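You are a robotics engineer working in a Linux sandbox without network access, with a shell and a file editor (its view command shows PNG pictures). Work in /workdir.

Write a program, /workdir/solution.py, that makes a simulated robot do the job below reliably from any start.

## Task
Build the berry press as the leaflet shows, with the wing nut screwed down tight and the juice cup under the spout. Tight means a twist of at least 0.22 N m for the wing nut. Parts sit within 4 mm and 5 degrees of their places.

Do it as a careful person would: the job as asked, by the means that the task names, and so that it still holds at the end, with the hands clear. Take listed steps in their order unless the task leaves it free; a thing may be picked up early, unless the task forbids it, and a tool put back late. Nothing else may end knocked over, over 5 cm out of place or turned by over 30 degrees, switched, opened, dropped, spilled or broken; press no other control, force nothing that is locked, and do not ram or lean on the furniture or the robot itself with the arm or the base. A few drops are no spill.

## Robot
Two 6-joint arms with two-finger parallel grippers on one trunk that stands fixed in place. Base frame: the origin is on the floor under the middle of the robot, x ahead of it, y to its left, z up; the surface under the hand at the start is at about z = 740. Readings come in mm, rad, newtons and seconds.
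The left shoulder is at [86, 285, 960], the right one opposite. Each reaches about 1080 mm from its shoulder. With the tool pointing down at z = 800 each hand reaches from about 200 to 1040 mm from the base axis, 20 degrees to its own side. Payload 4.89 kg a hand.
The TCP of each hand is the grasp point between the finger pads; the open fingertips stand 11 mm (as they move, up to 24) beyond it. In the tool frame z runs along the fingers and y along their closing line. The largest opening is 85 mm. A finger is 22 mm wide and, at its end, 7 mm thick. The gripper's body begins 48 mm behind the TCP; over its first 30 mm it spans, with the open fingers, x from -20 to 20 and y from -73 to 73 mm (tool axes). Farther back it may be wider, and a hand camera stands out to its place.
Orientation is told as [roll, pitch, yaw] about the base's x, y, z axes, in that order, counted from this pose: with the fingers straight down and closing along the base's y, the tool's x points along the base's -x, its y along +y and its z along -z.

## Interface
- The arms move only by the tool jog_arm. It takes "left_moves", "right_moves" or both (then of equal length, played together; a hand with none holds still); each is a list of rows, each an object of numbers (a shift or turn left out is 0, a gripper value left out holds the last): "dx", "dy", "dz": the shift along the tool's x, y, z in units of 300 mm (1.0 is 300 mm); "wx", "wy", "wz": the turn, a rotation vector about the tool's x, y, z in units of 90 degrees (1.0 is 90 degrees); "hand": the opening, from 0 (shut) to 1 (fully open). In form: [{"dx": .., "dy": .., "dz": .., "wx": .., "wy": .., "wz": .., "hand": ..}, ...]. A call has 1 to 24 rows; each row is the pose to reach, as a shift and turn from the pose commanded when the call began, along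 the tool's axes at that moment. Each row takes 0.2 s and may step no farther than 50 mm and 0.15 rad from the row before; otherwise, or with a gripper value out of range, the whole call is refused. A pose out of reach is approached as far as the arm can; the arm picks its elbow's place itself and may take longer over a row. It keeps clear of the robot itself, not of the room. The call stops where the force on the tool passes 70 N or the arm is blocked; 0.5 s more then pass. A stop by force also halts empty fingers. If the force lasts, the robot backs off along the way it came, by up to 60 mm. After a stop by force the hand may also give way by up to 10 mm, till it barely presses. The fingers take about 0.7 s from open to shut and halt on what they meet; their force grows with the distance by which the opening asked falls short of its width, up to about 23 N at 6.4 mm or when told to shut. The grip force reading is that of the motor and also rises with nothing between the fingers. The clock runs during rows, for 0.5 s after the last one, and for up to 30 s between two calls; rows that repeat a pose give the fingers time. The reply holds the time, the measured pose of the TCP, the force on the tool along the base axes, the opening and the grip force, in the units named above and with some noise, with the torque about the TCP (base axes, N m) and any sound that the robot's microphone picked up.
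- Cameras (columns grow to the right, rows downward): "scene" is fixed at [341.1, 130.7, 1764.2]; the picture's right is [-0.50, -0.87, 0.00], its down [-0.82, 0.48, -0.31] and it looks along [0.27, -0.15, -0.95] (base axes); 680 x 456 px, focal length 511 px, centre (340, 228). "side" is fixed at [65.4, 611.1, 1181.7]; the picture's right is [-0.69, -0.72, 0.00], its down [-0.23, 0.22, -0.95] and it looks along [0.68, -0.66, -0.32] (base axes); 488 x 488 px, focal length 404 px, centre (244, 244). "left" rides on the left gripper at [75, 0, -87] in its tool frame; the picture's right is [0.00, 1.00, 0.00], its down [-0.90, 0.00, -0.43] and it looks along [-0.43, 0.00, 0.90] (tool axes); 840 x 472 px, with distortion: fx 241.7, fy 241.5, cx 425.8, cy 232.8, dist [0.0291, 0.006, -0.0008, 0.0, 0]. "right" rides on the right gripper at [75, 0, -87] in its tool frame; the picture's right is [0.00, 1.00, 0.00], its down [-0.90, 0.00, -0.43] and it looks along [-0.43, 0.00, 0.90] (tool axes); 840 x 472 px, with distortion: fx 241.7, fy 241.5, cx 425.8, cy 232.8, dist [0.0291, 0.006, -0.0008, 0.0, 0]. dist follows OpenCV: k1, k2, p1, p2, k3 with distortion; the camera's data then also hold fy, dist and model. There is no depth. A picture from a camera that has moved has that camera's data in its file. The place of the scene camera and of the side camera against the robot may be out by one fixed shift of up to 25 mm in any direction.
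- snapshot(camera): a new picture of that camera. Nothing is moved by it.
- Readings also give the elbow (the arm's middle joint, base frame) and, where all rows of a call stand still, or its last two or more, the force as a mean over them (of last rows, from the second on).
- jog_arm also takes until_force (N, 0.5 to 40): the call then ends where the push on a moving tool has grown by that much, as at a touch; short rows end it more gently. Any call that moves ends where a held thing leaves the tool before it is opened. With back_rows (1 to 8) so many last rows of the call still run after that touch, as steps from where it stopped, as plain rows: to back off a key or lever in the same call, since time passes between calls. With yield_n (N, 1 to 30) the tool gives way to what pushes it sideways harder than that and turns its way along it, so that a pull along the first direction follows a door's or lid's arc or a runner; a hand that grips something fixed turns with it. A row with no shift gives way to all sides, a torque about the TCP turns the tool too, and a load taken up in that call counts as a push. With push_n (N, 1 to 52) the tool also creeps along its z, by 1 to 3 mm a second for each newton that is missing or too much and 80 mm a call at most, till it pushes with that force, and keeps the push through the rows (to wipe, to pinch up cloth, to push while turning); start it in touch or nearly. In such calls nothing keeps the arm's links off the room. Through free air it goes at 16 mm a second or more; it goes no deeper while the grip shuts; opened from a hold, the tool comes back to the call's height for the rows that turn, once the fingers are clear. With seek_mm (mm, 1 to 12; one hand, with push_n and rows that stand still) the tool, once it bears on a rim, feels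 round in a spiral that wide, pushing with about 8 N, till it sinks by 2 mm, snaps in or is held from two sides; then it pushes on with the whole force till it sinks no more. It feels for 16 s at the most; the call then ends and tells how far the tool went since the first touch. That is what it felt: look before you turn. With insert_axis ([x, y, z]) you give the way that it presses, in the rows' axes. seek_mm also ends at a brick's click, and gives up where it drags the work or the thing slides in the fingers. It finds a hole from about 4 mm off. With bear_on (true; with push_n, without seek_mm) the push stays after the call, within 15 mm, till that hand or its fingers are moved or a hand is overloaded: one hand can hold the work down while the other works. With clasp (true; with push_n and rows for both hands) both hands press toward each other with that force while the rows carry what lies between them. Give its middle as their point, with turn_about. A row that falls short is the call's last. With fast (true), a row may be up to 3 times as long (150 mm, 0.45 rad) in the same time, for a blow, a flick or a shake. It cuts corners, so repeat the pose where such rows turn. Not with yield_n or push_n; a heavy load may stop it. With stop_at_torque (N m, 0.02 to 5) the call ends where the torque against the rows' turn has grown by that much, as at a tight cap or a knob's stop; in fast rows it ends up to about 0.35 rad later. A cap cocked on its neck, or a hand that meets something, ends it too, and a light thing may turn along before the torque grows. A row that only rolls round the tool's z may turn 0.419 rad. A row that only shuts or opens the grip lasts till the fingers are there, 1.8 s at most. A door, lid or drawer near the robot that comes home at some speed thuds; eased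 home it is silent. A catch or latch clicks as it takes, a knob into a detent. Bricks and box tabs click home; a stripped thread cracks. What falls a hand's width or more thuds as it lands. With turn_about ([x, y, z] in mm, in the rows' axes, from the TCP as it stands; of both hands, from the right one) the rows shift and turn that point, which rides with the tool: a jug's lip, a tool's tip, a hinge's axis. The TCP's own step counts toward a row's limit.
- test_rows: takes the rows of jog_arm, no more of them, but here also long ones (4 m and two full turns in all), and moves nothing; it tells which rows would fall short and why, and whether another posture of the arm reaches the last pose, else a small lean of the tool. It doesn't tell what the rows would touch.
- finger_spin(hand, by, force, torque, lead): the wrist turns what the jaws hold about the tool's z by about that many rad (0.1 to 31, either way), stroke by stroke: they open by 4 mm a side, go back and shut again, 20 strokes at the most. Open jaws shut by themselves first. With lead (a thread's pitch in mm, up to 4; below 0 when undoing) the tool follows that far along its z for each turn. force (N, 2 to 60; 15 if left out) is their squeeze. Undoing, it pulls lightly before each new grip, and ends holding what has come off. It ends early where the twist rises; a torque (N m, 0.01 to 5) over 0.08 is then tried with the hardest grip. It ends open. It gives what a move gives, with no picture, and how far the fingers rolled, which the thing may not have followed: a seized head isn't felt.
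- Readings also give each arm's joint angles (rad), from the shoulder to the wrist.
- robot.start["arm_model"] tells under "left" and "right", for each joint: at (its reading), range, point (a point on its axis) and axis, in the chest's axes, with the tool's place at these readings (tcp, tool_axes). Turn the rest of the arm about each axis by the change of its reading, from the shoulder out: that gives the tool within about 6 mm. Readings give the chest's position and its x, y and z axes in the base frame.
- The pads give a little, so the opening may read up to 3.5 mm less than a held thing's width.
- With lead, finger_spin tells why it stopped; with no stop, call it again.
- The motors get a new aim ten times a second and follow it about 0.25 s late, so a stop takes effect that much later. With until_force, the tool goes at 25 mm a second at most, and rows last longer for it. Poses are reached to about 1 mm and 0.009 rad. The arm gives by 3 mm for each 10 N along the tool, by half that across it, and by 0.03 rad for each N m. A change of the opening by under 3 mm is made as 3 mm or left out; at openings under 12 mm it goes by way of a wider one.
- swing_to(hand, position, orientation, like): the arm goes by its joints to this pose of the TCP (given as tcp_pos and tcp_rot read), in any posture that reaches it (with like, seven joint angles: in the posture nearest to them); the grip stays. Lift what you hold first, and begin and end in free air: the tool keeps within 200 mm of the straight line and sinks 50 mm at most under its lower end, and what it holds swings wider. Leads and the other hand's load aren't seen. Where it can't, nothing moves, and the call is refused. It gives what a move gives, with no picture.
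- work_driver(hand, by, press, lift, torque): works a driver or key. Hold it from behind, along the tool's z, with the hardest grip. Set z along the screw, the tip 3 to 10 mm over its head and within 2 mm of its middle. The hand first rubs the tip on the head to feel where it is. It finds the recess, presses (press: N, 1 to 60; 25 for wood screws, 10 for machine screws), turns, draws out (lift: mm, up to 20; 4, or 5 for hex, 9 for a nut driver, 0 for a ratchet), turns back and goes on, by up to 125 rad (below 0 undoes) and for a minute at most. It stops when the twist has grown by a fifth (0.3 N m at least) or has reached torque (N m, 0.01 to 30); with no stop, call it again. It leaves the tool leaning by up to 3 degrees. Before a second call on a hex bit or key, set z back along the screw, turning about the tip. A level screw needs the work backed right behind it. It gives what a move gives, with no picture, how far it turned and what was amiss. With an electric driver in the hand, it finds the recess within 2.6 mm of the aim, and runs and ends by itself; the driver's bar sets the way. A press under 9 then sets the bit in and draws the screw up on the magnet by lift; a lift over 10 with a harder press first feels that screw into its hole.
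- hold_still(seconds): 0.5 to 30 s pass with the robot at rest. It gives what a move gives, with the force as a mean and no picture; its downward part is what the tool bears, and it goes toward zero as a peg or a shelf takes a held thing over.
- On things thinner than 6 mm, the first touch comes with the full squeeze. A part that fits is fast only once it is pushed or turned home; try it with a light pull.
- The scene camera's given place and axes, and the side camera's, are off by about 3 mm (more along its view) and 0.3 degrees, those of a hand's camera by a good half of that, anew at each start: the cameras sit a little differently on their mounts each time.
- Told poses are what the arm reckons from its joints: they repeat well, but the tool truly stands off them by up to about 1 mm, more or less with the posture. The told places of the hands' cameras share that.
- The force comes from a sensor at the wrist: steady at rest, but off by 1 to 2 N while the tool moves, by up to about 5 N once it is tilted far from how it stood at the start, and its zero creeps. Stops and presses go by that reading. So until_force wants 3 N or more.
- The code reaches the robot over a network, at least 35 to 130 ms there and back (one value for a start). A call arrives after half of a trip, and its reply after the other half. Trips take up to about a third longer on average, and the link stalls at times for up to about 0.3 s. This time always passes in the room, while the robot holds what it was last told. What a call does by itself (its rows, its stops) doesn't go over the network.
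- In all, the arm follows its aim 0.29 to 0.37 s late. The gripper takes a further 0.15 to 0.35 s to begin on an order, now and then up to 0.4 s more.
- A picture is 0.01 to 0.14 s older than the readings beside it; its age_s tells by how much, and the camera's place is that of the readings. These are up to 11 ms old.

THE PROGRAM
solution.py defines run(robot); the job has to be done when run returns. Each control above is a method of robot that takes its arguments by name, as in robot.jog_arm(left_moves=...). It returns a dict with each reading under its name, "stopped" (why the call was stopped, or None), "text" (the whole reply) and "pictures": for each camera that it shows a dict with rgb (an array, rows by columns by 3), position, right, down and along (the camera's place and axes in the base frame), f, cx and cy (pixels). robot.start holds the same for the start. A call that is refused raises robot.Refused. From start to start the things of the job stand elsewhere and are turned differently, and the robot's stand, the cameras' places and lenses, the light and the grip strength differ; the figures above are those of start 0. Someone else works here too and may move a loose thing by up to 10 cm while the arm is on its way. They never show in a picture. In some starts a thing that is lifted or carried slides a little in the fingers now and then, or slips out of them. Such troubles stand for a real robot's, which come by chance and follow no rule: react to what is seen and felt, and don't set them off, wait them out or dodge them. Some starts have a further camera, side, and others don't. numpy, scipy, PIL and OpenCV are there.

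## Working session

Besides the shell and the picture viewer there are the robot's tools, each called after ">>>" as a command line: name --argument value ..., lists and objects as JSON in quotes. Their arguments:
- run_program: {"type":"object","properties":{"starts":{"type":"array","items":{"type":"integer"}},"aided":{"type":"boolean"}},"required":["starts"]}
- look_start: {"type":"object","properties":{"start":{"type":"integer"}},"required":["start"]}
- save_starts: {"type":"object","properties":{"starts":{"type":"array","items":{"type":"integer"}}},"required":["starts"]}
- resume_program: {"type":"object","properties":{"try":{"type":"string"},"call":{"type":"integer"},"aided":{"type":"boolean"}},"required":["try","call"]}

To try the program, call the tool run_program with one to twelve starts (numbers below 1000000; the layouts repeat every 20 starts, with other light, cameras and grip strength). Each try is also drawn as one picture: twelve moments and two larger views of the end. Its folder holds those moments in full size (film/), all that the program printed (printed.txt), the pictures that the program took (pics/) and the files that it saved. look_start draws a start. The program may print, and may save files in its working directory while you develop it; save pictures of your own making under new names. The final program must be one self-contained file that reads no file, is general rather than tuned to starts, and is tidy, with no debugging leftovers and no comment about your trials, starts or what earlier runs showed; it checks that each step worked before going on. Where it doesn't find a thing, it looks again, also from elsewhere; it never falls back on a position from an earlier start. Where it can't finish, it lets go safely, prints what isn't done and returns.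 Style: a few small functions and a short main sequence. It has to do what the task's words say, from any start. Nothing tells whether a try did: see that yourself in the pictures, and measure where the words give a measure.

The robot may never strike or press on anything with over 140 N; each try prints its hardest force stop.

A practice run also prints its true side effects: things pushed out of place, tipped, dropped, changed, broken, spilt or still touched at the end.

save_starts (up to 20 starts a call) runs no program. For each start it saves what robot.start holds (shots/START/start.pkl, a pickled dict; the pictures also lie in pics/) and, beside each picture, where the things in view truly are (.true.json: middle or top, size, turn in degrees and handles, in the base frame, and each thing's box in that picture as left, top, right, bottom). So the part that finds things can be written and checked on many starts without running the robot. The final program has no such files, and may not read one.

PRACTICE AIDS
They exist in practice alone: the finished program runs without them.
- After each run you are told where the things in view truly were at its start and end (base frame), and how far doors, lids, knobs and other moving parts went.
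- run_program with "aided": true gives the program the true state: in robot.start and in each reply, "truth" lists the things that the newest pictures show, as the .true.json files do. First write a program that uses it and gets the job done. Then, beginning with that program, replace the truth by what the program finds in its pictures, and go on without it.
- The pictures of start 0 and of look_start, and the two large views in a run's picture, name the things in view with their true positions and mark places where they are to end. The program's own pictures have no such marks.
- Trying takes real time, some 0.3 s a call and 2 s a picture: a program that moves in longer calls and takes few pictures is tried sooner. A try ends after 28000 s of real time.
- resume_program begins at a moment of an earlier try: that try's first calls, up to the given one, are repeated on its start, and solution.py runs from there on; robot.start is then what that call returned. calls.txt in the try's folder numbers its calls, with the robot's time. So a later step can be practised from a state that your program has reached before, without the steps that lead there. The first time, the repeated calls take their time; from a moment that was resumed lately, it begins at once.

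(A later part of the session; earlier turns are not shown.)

```bash
cd /workdir; sed -n 1,330p src/d_job.py
```

```text
# ---------------------------------------------------------------- the bench

class Bench:
    """The two arms, and what is known of the things on the table."""

    def __init__(self, robot):
        self.left, self.right = Arm(robot, "left"), Arm(robot, "right")
        self.arm = self.left  # the one at work
        self.press = self.rack = None
        self.site = None  # where the rod stood when it was first seen
        self.lost = True  # whether the press has to be searched for
        self.sockets = list(SOCKETS)  # those of the rack that still hold a stave
        self.unset = len(SOCKETS)  # how many staves are not yet in the press
        self.bodies = [cylinder(6, FLOOR, ROD_TOP)]  # what stands on the press and hides it
        self.loose = []  # the loose parts as last seen, as (kind, pose)
        self.vacated = []  # flat places that parts were taken from
        self.delivered = None  # the seat or the pocket that a part was last brought to
        self.misses = []  # poses at which a fallen part could not be taken
        self.tight = False

    def place(self, x, y, z):
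        """A point by its offset from the rod and its height over the table."""
        return np.array([self.press[0, 3] + x, self.press[1, 3] + y, TABLE + z])

    def on_leaflet(self, pose):
        """What seems to lie behind the press is a drawing on the leaflet."""
        return (pose[:2, 3] > self.site[:2] + (160, -280)).all()

    def park(self, arm):
        home = frame((480, 540 * arm.side, CLEAR + 30))
        if apart(arm.pose, home) > 10:
            arm.rise(CLEAR)
            arm.move(home)

    def use(self, arm):
        self.park(self.right if arm is self.left else self.left)
        self.arm = arm

    def travel(self, goal, opening=None, within=3.0):
        """Takes the working hand up, across and down; over the rod, if the way leads near it."""
        arm = self.arm
        near = gap(self.press[:2, 3], arm.pose[:2, 3], goal[:2, 3]) < 190
        tilt = max(norm(tilt_of(arm.pose)), norm(tilt_of(goal)))
        height = max((CLEAR if near else 890) + 150 * max(tilt - 0.45, 0), min(arm.pose[2, 3], goal[2, 3]))
        if arm.origin is not None:
            height = max(height, (CLEAR - 35 if near else 880) + norm(arm.load[:3, 3]))
        arm.rise(height)
        over = shifted(goal, max(height - goal[2, 3], 0) * UP)
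        if over[2, 3] > goal[2, 3] + 1:
            arm.move(over, opening=opening)
        arm.move(goal, opening=opening, within=within)

    def hide_press(self, view, pose):
        view.hide(apply(pose, cylinder(95, 74, 76)), TABLE + 50)
        for body in self.bodies:
            view.hide(apply(pose, body))
        if self.lost and self.unset < len(SOCKETS):  # the staves may then stand on any side
            view.hide(apply(pose, cylinder(64, FLOOR + 1, STAVE_TOP)))

    def track_press(self, view):
        """Fits the press anew in this view."""
        self.lost = False
        self.hide_press(view, self.press)
        guesses = [self.press, slide(view, press_shape, self.press, 5)]
        pose = best_fit(view, press_shape, [fit([view], press_shape, guess, NUDGE) for guess in guesses], 0.5)
        if pose is None:
            self.lost = True
            raise Trouble("the press is not seen where it was")
        self.press = pose

    def overlooks(self):
        """Views of the press from above, each from another side."""
        arm = self.arm
        for turn in (0, 0.9, -0.9):
            if turn or apart(arm.pose, self.press) > 80:
                self.travel(upright(self.place(0, 0, CLEAR - TABLE), arm.bearing(self.press) + turn))
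            arm.rise(CLEAR)
            view = arm.look()
            attempt(self.track_press, view)
            if not self.lost:
                yield view
        if self.lost:
            raise Trouble("the press has been moved")


def gap(point, start, end):
    """How near a straight way comes to a point."""
    way = end - start
    return norm(start + way * np.clip((point - start) @ way / max(way @ way, 1e-9), 0, 1) - point)


def measure_press(bench, calibrate):
    """Fits the press in views from all round; with calibrate, also how the hand's camera sits on its mount."""
    arm, views = bench.arm, []
    for turn, back, z in ((0, 60, 350), (1.1, 30, 285), (-1.1, 30, 285), (-0.1, 20, 285)):
        yaw = arm.bearing(bench.press) + turn
        bench.travel(upright(bench.place(-back * np.cos(yaw), -back * np.sin(yaw), z), yaw), 85)
        views.append(arm.look())
        bench.hide_press(views[-1], bench.press)
    if calibrate:
        arm.mount = np.eye(4)
    bench.press = fit_press(views, bench.press, calibrate)


def locate_press(bench):
    """Searches the table for the press; the first time, both cameras are calibrated on it."""
    bench.use(bench.left)
    for x, y in ((680, 170), (780, 100), (600, 300), (560, 0), (800, 330)):
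        bench.left.rise(CLEAR)
        bench.left.move(frame((x, y, CLEAR + 50)), opening=85)
        pose = find_press(bench.left.look(), bench.hide_press)
        if pose is not None:
            break
    else:
        raise Trouble("the press is not in sight")
    bench.press = pose
    measure_press(bench, bench.site is None)
    if bench.site is None:
        bench.use(bench.right)
        measure_press(bench, True)
        bench.site = bench.place(0, 0, 0)
    bench.lost = False


# ---------------------------------------------------------------- taking a part

def grip_on(kind, pitch):
    """The hand's pose on a part, in the part's frame, when the hand leans back by the pitch."""
    tip, sin, cos = fingertip(kind.width), np.sin(pitch), np.cos(pitch)
    return frame(((9 - tip) * sin, -61 * (kind is HOOP), kind.clear + tip * cos + 8 * sin), (0, -pitch, 0))


def jaw_opening(kind):
    return kind.width + (26 if kind is HOOP else 18)


def hand_points(kind):
    """Points on the outside of the open gripper and its camera, the fingertips first."""
    half, tip = jaw_opening(kind) / 2, fingertip(kind.width)
    rims = [(9, half, -tip), (9, half + 10, -tip), (11, half + 15, 22 - tip), (12, half + 30, 49 - tip), (40, 70, 70)]
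    points = [(x * a, y * b, z) for x, y, z in rims for a in (-1, 0, 1) for b in (-1, 1)]
    return np.array(points + list(product((-100, -55), (-25, 25), (65,))))


def crowding(view, points, obstacles):
    """How deep these points would reach into the obstacles, the tray or the table."""
    red, green, _ = sample(view.image, view.project(points * (1, 1, 0) + (TABLE + 6) * UP)).T ** 2
    depth = (np.where(red > 1.08 * green, TRAY, TABLE) + 1 - points[:, 2]).clip(0).sum()
    for pose, radius, height in obstacles:
        local = points - pose[:3, 3]
        depth += np.minimum(radius + 6 - norm(local[:, :2], axis=1), height + 4 - local[:, 2]).clip(0).sum()
    return depth


def grips(arm, kind, pose, pitches):
    """The hand poses on the part that the arm reaches, each with how awkward it is."""
    turns = np.arange(0, 2 * np.pi, np.pi / 12)
    if kind is NUT:
        turns = turns[abs(wrap(turns, np.pi)) < 0.55]
    for turn, pitch in product(turns, pitches):
        hand = pose @ upright((0, 0, 0), turn) @ grip_on(kind, pitch)
        if arm.reaches(hand) and arm.reaches(shifted(hand, 60 * UP)):
            askew = abs(wrap(turn, np.pi)) if kind is NUT else 0
            yield hand, 25 * pitch + 3 * abs(yaw_of(hand) - yaw_of(arm.pose)) + 12 * askew


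def parts_in_view(bench):
    """A view, and the loose parts in it."""
    view = bench.arm.look()
    bench.hide_press(view, bench.press)
    view.hide(apply(bench.press, cylinder(95, 74, ROD_TOP)))
    parts = [(kind, pose) for kind, pose in find_parts(view) if not bench.on_leaflet(pose)]
    bench.loose = parts + [old for old in bench.loose if all(apart(old[1], pose) > 20 for _, pose in parts)]
    return view, parts


def locate(bench, kind):
    """Looks for a loose part of this kind: over the tray first, then all round the press.

    A second view from aside has to confirm it. If none stands anywhere, one may lie on its side.
    """
    spots = [(-55, -420), (105, -420), (-55, -270), (105, -270), (-55, -560), (105, -560), (-130, -100)]
    spots = [(x, y, 285) for x, y in spots + [(-100, 120), (100, 150), (-100, 300), (100, 300)]]
    spots += [(x, y, 200) for y in (-300, -450, -600) for x in (-120, 0, 105)]
    seen, bench.loose = [], []
    for x, y, z in spots:
        bench.use(bench.right if y < 0 else bench.left)
        bench.travel(frame(bench.place(x, y, z)), 85)
        view, parts = parts_in_view(bench)
        seen.append(view)
        poses = [pose for found, pose in parts if found is kind]
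        if poses:
            bench.travel(frame(bench.place(x - 20, y + np.copysign(70, poses[0][1, 3] - view.tool[1, 3]), z)))
            views = [view, bench.arm.look()]
            for pose in (settle(views, kind, pose) for pose in poses):
                if min(likeness(view, kind, pose) for view in views) > 0.6:
                    return pose
    stand_up(bench, kind, *locate_lying(bench, kind, seen))
    raise Trouble(f"the {kind.name} had fallen over")


def pick(bench, kind, pose, pitches):
    """Takes up the part seen at this pose, looking ever closer in case it is moved."""
    arm = bench.arm
    yaw = arm.bearing(pose)
    z = 900 if apart(pose, bench.press) > 250 else CLEAR
    bench.travel(upright((*pose[:2, 3], z), yaw) @ frame((45, 0, 0)), 85)
    overhead, parts = parts_in_view(bench)
    pose = min((at for found, at in parts if found is kind), key=lambda at: apart(at, pose), default=pose)
    obstacles = [(at, found.radius, found.height) for found, at in parts if apart(at, pose) > 15]
    obstacles += [(bench.press, 100, 80), (bench.press, 72, ROD_TOP + 20)]
    for look in range(2):
        options = [(cost + crowding(overhead, apply(hand, hand_points(kind)), obstacles), hand)
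                   for hand, cost in grips(arm, kind, pose, pitches)]
        if not options:
            raise Trouble(f"the {kind.name} is out of reach")
        hand = min(options, key=lambda option: option[0])[1]
        arm.move(shifted(hand, (58 - kind.clear) * pose[:3, 2]), opening=jaw_opening(kind), within=1.0)
        if look == 0:
            pose = find_again([overhead, arm.look()], kind, pose)
    if arm.feel(hand, 5):
        arm.move(shifted(arm.pose, 1.5 * UP))
    now = find_again([arm.look()], kind, pose)
    if apart(top_of(kind, now), top_of(kind, pose)) > 5:
        raise Trouble(f"the {kind.name} has moved")
    arm.take(pose, kind.width)
    bench.loose = [part for part in bench.loose if apart(part[1], pose) > 20]
    if norm(tilt_of(pose)) < 0.01 and kind.radius > 40:
        bench.vacated.append(pose)
    if apart(pose, bench.press) < 128 + kind.radius:  # out from under the spout or the rim
        arm.move(shifted(arm.pose, 3 * UP))
        arm.feel(shifted(arm.pose, 25 * (pose - bench.press)[:3, 3] * (1, 1, 0) / apart(pose, bench.press)), 5)
    arm.move(shifted(arm.pose, 25 * pose[:3, 2]), arm.holding((*apply(arm.held, 45 * UP)[:2], LOW), yaw_of(arm.pose)))


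def carry(bench, kind, at, yaw):
    """Brings a part to a place; low, where it cannot fall far, unless the press is in the way."""
    arm, rod = bench.arm, bench.press[:2, 3]
    low = arm.holding((*at[:2], LOW), yaw)
    hand = np.vstack([apply(pose, hand_points(kind)) for pose in arm.path([low], 20)])
    if gap(rod, arm.held[:2, 3], at[:2]) < 128 + kind.radius or norm(hand[:, :2] - rod, axis=1).min() < 85:
        return bench.travel(arm.holding(at, yaw))
    arm.move(low)
    arm.move(arm.holding(at, yaw))


def set_down(bench, hand):
    """Lowers the load at this pose of the hand until it stands, and lets it go."""
    arm = bench.arm
    bench.travel(shifted(hand, 35 * UP), within=0.7)
    for depth in range(2, 21, 3):
        if arm.feel(shifted(hand, -depth * UP), 3.5, 4):
            break
    arm.release(min(arm.width + 16, 85))
    arm.back_off()


def free_place(bench, kind):
    """The roomiest place that both hands reach: before the press, or where a part has been taken from."""
    def room(place):
        return min([apart(place, at) - other.radius - kind.radius for other, at in bench.loose] + [15])

    bench.travel(frame(bench.place(-90, -230, CLEAR - TABLE)), 85)
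    parts_in_view(bench)
    return max(bench.vacated[:1] + [frame(bench.place(-150, -95, 0))], key=room)


def fetch(bench, kind, at, heading):
    """Gets a part into a hand that reaches this place; heading gives an arm's yaw there.

    What only the right hand reaches is first set down nearer, if only the left one can deliver it.
    """
    pose = locate(bench, kind)
    choice = PITCHES[2:] if kind is CUP else PITCHES
    for ferried in (False, True):
        for arm in (bench.right, bench.left):
            pitches = [p for p in choice if arm.reaches(arm.holding(at, heading(arm), inv(grip_on(kind, p))))]
            near = norm(pose[:2, 3] - arm.base[:2]) < (1040 if arm is bench.right else 960)
            if near and any(grips(arm, kind, pose, pitches)):
                bench.use(arm)
                return pick(bench, kind, pose, pitches)
        if ferried:
            raise Trouble(f"neither hand can take the {kind.name} to its place")
        bench.use(bench.right)
        place = free_place(bench, kind)
        pick(bench, kind, pose, PITCHES)
        set_down(bench, bench.right.holding(place[:3, 3], 0))
        pose = bench.right.parted


# ---------------------------------------------------------------- fitting a part

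def check_load(bench, kind):
    """Sees, in one picture, how the part lies in the fingers and where the press stands."""
    arm = bench.arm
    view = arm.look()
    pose = see_held(view, kind, arm.held)
    if pose is not None:
        arm.load = inv(arm.pose) @ pose
    if kind is not HOOP:
        arm.load[1, 3] = 0
        view.hide(apply(arm.held, cylinder(kind.radius + 1, 0, kind.height)))
    else:
        for piece in hoop_pieces(0):
            view.hide(apply(arm.held, piece))
    bench.track_press(view)


def feed(arm, at, yaw, rim, end):
    """Lowers the load past a rim to the end height; where it lands on the rim, tries a little aside."""
    rings = [(0, 0)] + [(r, a) for r, count in ((1.4, 6), (2.8, 10)) for a in np.arange(count) * 2 * np.pi / count]
    for radius, way in rings:
        x, y = at[0] + radius * np.cos(way), at[1] + radius * np.sin(way)
        arm.move(arm.holding((x, y, max(rim + 5, arm.held[2, 3])), yaw), within=0.8)
        for force in (5, 6, 7, 8, 8):
            if not arm.feel(arm.holding((x, y, end), yaw), force) or arm.held[2, 3] < min(end + 10, rim - 4):
                return
            if arm.held[2, 3] > rim - 4:
                break
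        arm.move(shifted(arm.pose, 5 * UP))
    raise Trouble("the part does not go in")


def stack(bench, kind, seat):
    """Brings a round part down over the rod, to its seat or as far as the hand can follow it."""
    rim = TABLE + (STAVE_TOP if kind is HOOP else ROD_TOP)
    fetch(bench, kind, bench.place(0, 0, ROD_TOP + 8), lambda arm: arm.bearing(bench.press))
    arm = bench.arm
    yaw = arm.bearing(bench.press)
    beside = (140 + kind.radius) * np.array([0.77, -0.64])
```

```bash
cd /workdir; sed -n 330,600p src/d_job.py
```

```text
    beside = (140 + kind.radius) * np.array([0.77, -0.64])
    carry(bench, kind, apply(bench.press, (*beside, ROD_TOP + 30)), yaw)
    bench.delivered = seat
    arm.move(arm.holding(bench.place(0, 0, ROD_TOP + 30), yaw))
    check_load(bench, kind)
    start = arm.holding(bench.place(0, 0, rim - TABLE + 8), yaw)
    arm.move(start)
    lowest = LOWEST - (start[2, 3] - rim - 8)
    feed(arm, bench.press[:2, 3], yaw, rim, max(TABLE + seat - 1, lowest))
    arm.release(kind.width + 17)


def see_on_rod(view, kind, goal):
    """The pose of a part that sits on the rod at about the goal's height; None if it is not seen there."""
    view.hide(apply(goal, cylinder(6.5, kind.rings[0][1], TABLE + ROD_TOP + 1 - goal[2, 3])))
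    shape = part_shape(kind) if kind is NUT else top_shape(kind)
    turns = np.arange(0, np.pi, 0.07) if kind is NUT else [0]
    guesses = [goal @ upright(rise * UP, turn) for rise, turn in product(range(-4, 13, 2), turns)]
    guesses.sort(key=lambda pose: quality(view, shape, pose, 0.15))
    poses = [fit([view], shape, guess, (1, 1, 2, 0.03, 0.03, 0.05 * (kind is NUT))) for guess in guesses[-2:]]
    pose = best_fit(view, shape, poses, 0.46)
    return pose if pose is not None and apart(pose, goal) < 3 and norm(tilt_of(pose)) < 0.08 else None


def sightings(bench, kind, seat):
    """The part's poses on the rod, from view after view."""
    for view in bench.overlooks():
        pose = see_on_rod(view, kind, frame(bench.place(0, 0, seat)))
        if pose is not None:
            yield pose


def seated(bench, kind, seat):
    if any(abs(pose[2, 3] - TABLE - seat) < 4 + kind.radius / 15 for pose in sightings(bench, kind, seat)):
        bench.bodies += hoop_pieces(seat) if kind is HOOP else [cylinder(kind.foot + 1, seat, seat + kind.rings[0][1])]
        return True
    return False


def stacked(bench, kind, seat):
    return bench.delivered == seat and seated(bench, kind, seat)


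# ---------------------------------------------------------------- the staves

def pocket(number):
    """A stave's pose in this pocket of the press, counted from the spout."""
    return upright((0, 0, 0), number * np.pi / 6) @ upright((POCKET_RADIUS, 0, STAVE_TOP - STAVE[2]), np.pi / 2)


def locate_rack(bench):
    for x, y in ((30, 230), (-80, 290), (110, 290), (0, 150)):
        bench.travel(frame(bench.place(x, y, CLEAR - TABLE + 30)), 85)
        bench.rack = find_rack(bench.arm.look(), bench.sockets)
        if bench.rack is not None:
            return
    raise Trouble("the rack is not in sight")


def over_stave(pose, hover=28):
    return pose @ frame((0, 0, STAVE[2] + 8 + hover))


def see_racked(bench, socket):
    """Hovers over a socket of the rack, and tells how the stave in it stands; None if none is seen."""
    bench.use(bench.left)
    if bench.rack is None:
        locate_rack(bench)
    bench.travel(over_stave(bench.rack @ frame((*socket, 0))), 28)
    view, shape = bench.arm.look(), rack_shape(bench.sockets)
    bench.rack = best_fit(view, shape, [fit([view], shape, bench.rack, (2, 2, 0, 0, 0, 0.01))], 0.35)
    if bench.rack is None:
        raise Trouble("the rack has moved")
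    return see_stave(view, bench.rack @ frame((*socket, 0)), 4, 0.37)


def racked_stave(bench):
    """Hovers over the next stave in the rack and tells how it stands; if that is unclear, the jaws will tell."""
    if not bench.sockets:
        raise Trouble("no stave is left in the rack")
    stave = see_racked(bench, bench.sockets[0])
    return bench.rack @ frame((*bench.sockets[0], 0)) if stave is None else stave


def next_stave(bench):
    """Hovers over the stave to take: one that has slipped, back into its socket or elsewhere, comes first."""
    if len(bench.sockets) < bench.unset:
        stave = see_racked(bench, [socket for socket in SOCKETS if socket not in bench.sockets][-1])
        for _ in range(3):
            if stave is None:
                stave = attempt(regain_stave, bench)
                let_go(bench)
        if stave is not None:
            return stave
    return racked_stave(bench)


def take_stave(bench, stave, goal):
    """Grips a stave by its top; less deep if the hand will have to lean toward the rod to reach the goal."""
    arm = bench.arm
    leaning = arm.stretch(over_stave(goal, 18)) > arm.STRETCH + 2
    arm.move(over_stave(stave, 24), within=1.0)
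    if arm.feel(over_stave(stave, 7 * leaning), 5):
        raise Trouble("the fingers met something beside the stave")
    bench.sockets = [socket for socket in bench.sockets if apart(bench.rack @ frame((*socket, 0)), stave) > 15]
    arm.take(stave, STAVE[1])
    swing = Rotation.from_matrix(arm.load[:3, :3]).as_rotvec()[1]
    arm.load = frame(arm.load[:3, 3] * (1, 0, 1), (0, swing, 0))  # the pads centre it and set it square


def carry_round(bench, goal, yaw):
    """Carries a stave low, well outside the ring of pockets, to its goal beside one of them."""
    arm, here = bench.arm, bench.arm.held
    low, high = TRAY + 40, TABLE + FLOOR + 18
    first = np.arctan2(*(here - bench.press)[1::-1, 3])
    sweep = wrap(np.arctan2(*(goal - bench.press)[1::-1, 3]) - first)
    (x, y), edge = here[:2, 3], bench.press[1, 3] + 140
    way = [(x, y, low), (x, edge, low), (x, edge, high)] if y > edge + 25 else [(x, y, high)]
    arm.move(arm.holding(way[0], yaw_of(arm.pose)))
    goals = [arm.holding(at, yaw_of(arm.pose)) for at in way[1:]]
    for share in np.linspace(0, 1, int(abs(sweep) / 0.3) + 2):
        angle = first + share * sweep
        at = bench.place(95 * np.cos(angle), 95 * np.sin(angle), high - TABLE)
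        goals.append(arm.holding(at, yaw_of(arm.pose) + share * (yaw - yaw_of(arm.pose))))
    arm.move(*goals, arm.holding(goal[:3, 3], yaw))


def sink_stave(arm, at, yaw):
    """Lowers the stave into its pocket, stirring it if it catches in the funnel; tells whether it is in."""
    rim = TABLE + FLOOR
    arm.move(arm.holding((*at, rim + 18), yaw), within=0.9)
    end = arm.holding((*at, LOWEST + arm.load[2, 3]), yaw)
    if arm.feel(end, 5) and arm.held[2, 3] > rim - 6:
        caught = arm.held[2, 3]
        spiral = [min(a, 2.5) * np.array([np.cos(a), np.sin(a)]) for a in np.arange(1, 19) * np.pi / 6]
        arm.jog([np.r_[aside, -4, 0, 0, 0] for aside in spiral + [(0, 0), (0, 0)]])
        if caught - arm.held[2, 3] < 2.5:
            if abs(caught - rim) < 7:
                arm.load = arm.load @ frame((0, 0, rim - 0.5 - arm.held[2, 3]))
            return False
        arm.feel(shifted(arm.pose, (LOWEST - arm.pose[2, 3]) * UP), 6)
    return arm.held[2, 3] < rim - 4.5


def set_stave(bench, number):
    """Takes a stave, carries it round the press and stands it in a pocket."""
    take_stave(bench, next_stave(bench), bench.press @ pocket(number))
    arm, outside = bench.arm, pocket(number) @ frame((0, -22, 40))
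    yaw = wrap(yaw_of(bench.press @ outside), np.pi)
    carry_round(bench, bench.press @ outside, yaw)
    for trial in range(8):
        view = arm.look()
        arm.load = inv(arm.pose) @ see_held_stave(view, arm.held)
        view.hide(apply(arm.held, box(STAVE + 2)))
        bench.track_press(view)
        goal = bench.press @ pocket(number)
        aside = 1.3 * (trial > 1) * np.array([np.cos(2.4 * trial), np.sin(2.4 * trial)])
        if sink_stave(arm, goal[:2, 3] + aside, yaw + wrap(yaw_of(goal) - yaw, np.pi)):
            bench.delivered = number
            return arm.release(18)
        arm.move(shifted(arm.pose, 24 * UP))
        arm.move(arm.holding((bench.press @ outside)[:3, 3], yaw))
    raise Trouble("the stave does not go in")


def stave_set(bench, number):
    if bench.delivered != number:
        return False
    for view in bench.overlooks():
        goal = bench.press @ pocket(number)
        pose = see_stave(view, goal, 8, 0.55)
        if pose is not None and apart(pose, goal) < 3.5:
            bench.bodies.append(apply(pocket(number) @ frame((0, 0, 22)), box(STAVE + (2, 2, -22))))
            bench.unset -= 1
            return True
    return False


# ---------------------------------------------------------------- the nut and the cup

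def screw_down(bench):
    """Turns the nut by half turns until it bears on the washer, then draws it tight."""
    arm = bench.left
    bench.use(arm)
    nut = next(sightings(bench, NUT, SEAT_NUT + 3), None)
    if nut is None:
        raise Trouble("the nut is not seen on the rod")
    last = arm.bearing(bench.press) - np.pi / 2
    yaw = last + (yaw_of(nut) - last - 0.2) % np.pi + 0.2
    hub = bench.place(0, 0, SEAT_NUT + 28.5)
    arm.move(upright((*hub[:2], CLEAR), yaw), opening=85)
    for stroke in range(20):
        arm.move(upright(hub, yaw), within=0.7)
        zero = arm.twist
        arm.grip(0)
        if abs(arm.width - NUT.width) > 4:
            arm.release(85)
            raise Trouble("the jaws did not close on the hub of the nut")
        turn = np.linspace(0, last - yaw, int((yaw - last) / 0.26) + 2)[1:]
        if arm.jog([np.r_[0, 0, 0, 0, 0, angle] for angle in turn], push_n=3, stop_at_torque=0.12):
            break
        arm.release(85)
        arm.jog([np.r_[0, 0, 0, 0, 0, angle] for angle in np.linspace(0, np.pi, 10)[1:]])
        yaw = last + np.pi
    for _ in range(40):
        if abs(arm.twist - zero) >= TIGHT:
            bench.tight = True
            break
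        arm.jog([np.r_[0, 0, 0, 0, 0, -0.03]] * 2)
    arm.release(85)


def screwed_down(bench):
    return bench.tight and seated(bench, NUT, SEAT_NUT)


def set_cup(bench):
    """Slides the cup in under the spout."""
    def heading(arm):
        inward = yaw_of(bench.press @ upright((0, 0, 0), np.pi))
        return np.clip(arm.bearing(bench.press), inward - 0.4, inward + 0.4)

    def hand(distance, z):
        return bench.arm.holding(apply(bench.press, (distance, 0, z)), heading(bench.arm))

    fetch(bench, CUP, apply(bench.press, (CUP_DISTANCE + 21, 0, 60)), heading)
    arm = bench.arm
    carry(bench, CUP, apply(bench.press, (CUP_DISTANCE + 40, 0, 130)), heading(arm))
    check_load(bench, CUP)
    arm.move(hand(CUP_DISTANCE + 22, 40), within=0.7)
    for distance, z in ((22, 15), (13, 9.5), (0, 8)):
        if arm.feel(hand(CUP_DISTANCE + distance, z), 4):
            arm.move(hand(CUP_DISTANCE + 22, 16))
            raise Trouble("the cup met something on its way in")
    arm.move(hand(CUP_DISTANCE, 8), within=0.5)
    arm.feel(hand(CUP_DISTANCE, TONGUE - 3), 3, 2)
    arm.release(72)
    arm.move(shifted(arm.pose, bench.press[:3, :3] @ (12, 0, 50)))
    arm.move(shifted(arm.pose, bench.press[:3, :3] @ (25, 0, 70)))


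def cup_set(bench):
    arm = bench.arm
    goal = bench.press @ frame((CUP_DISTANCE, 0, TONGUE))
    viewpoint = upright(apply(goal, (40, 0, 160)), arm.bearing(goal))
    if norm((arm.pose - viewpoint)[:3, 3]) > 30:
        bench.travel(viewpoint)
    view, shape = arm.look(), part_shape(CUP)
    bench.track_press(view)
    goal = bench.press @ frame((CUP_DISTANCE, 0, TONGUE))
    pose = best_fit(view, shape, [fit([view], shape, slide(view, shape, goal, 8))], 0.45)
    return pose is not None and apart(pose, goal) < 3.2
```

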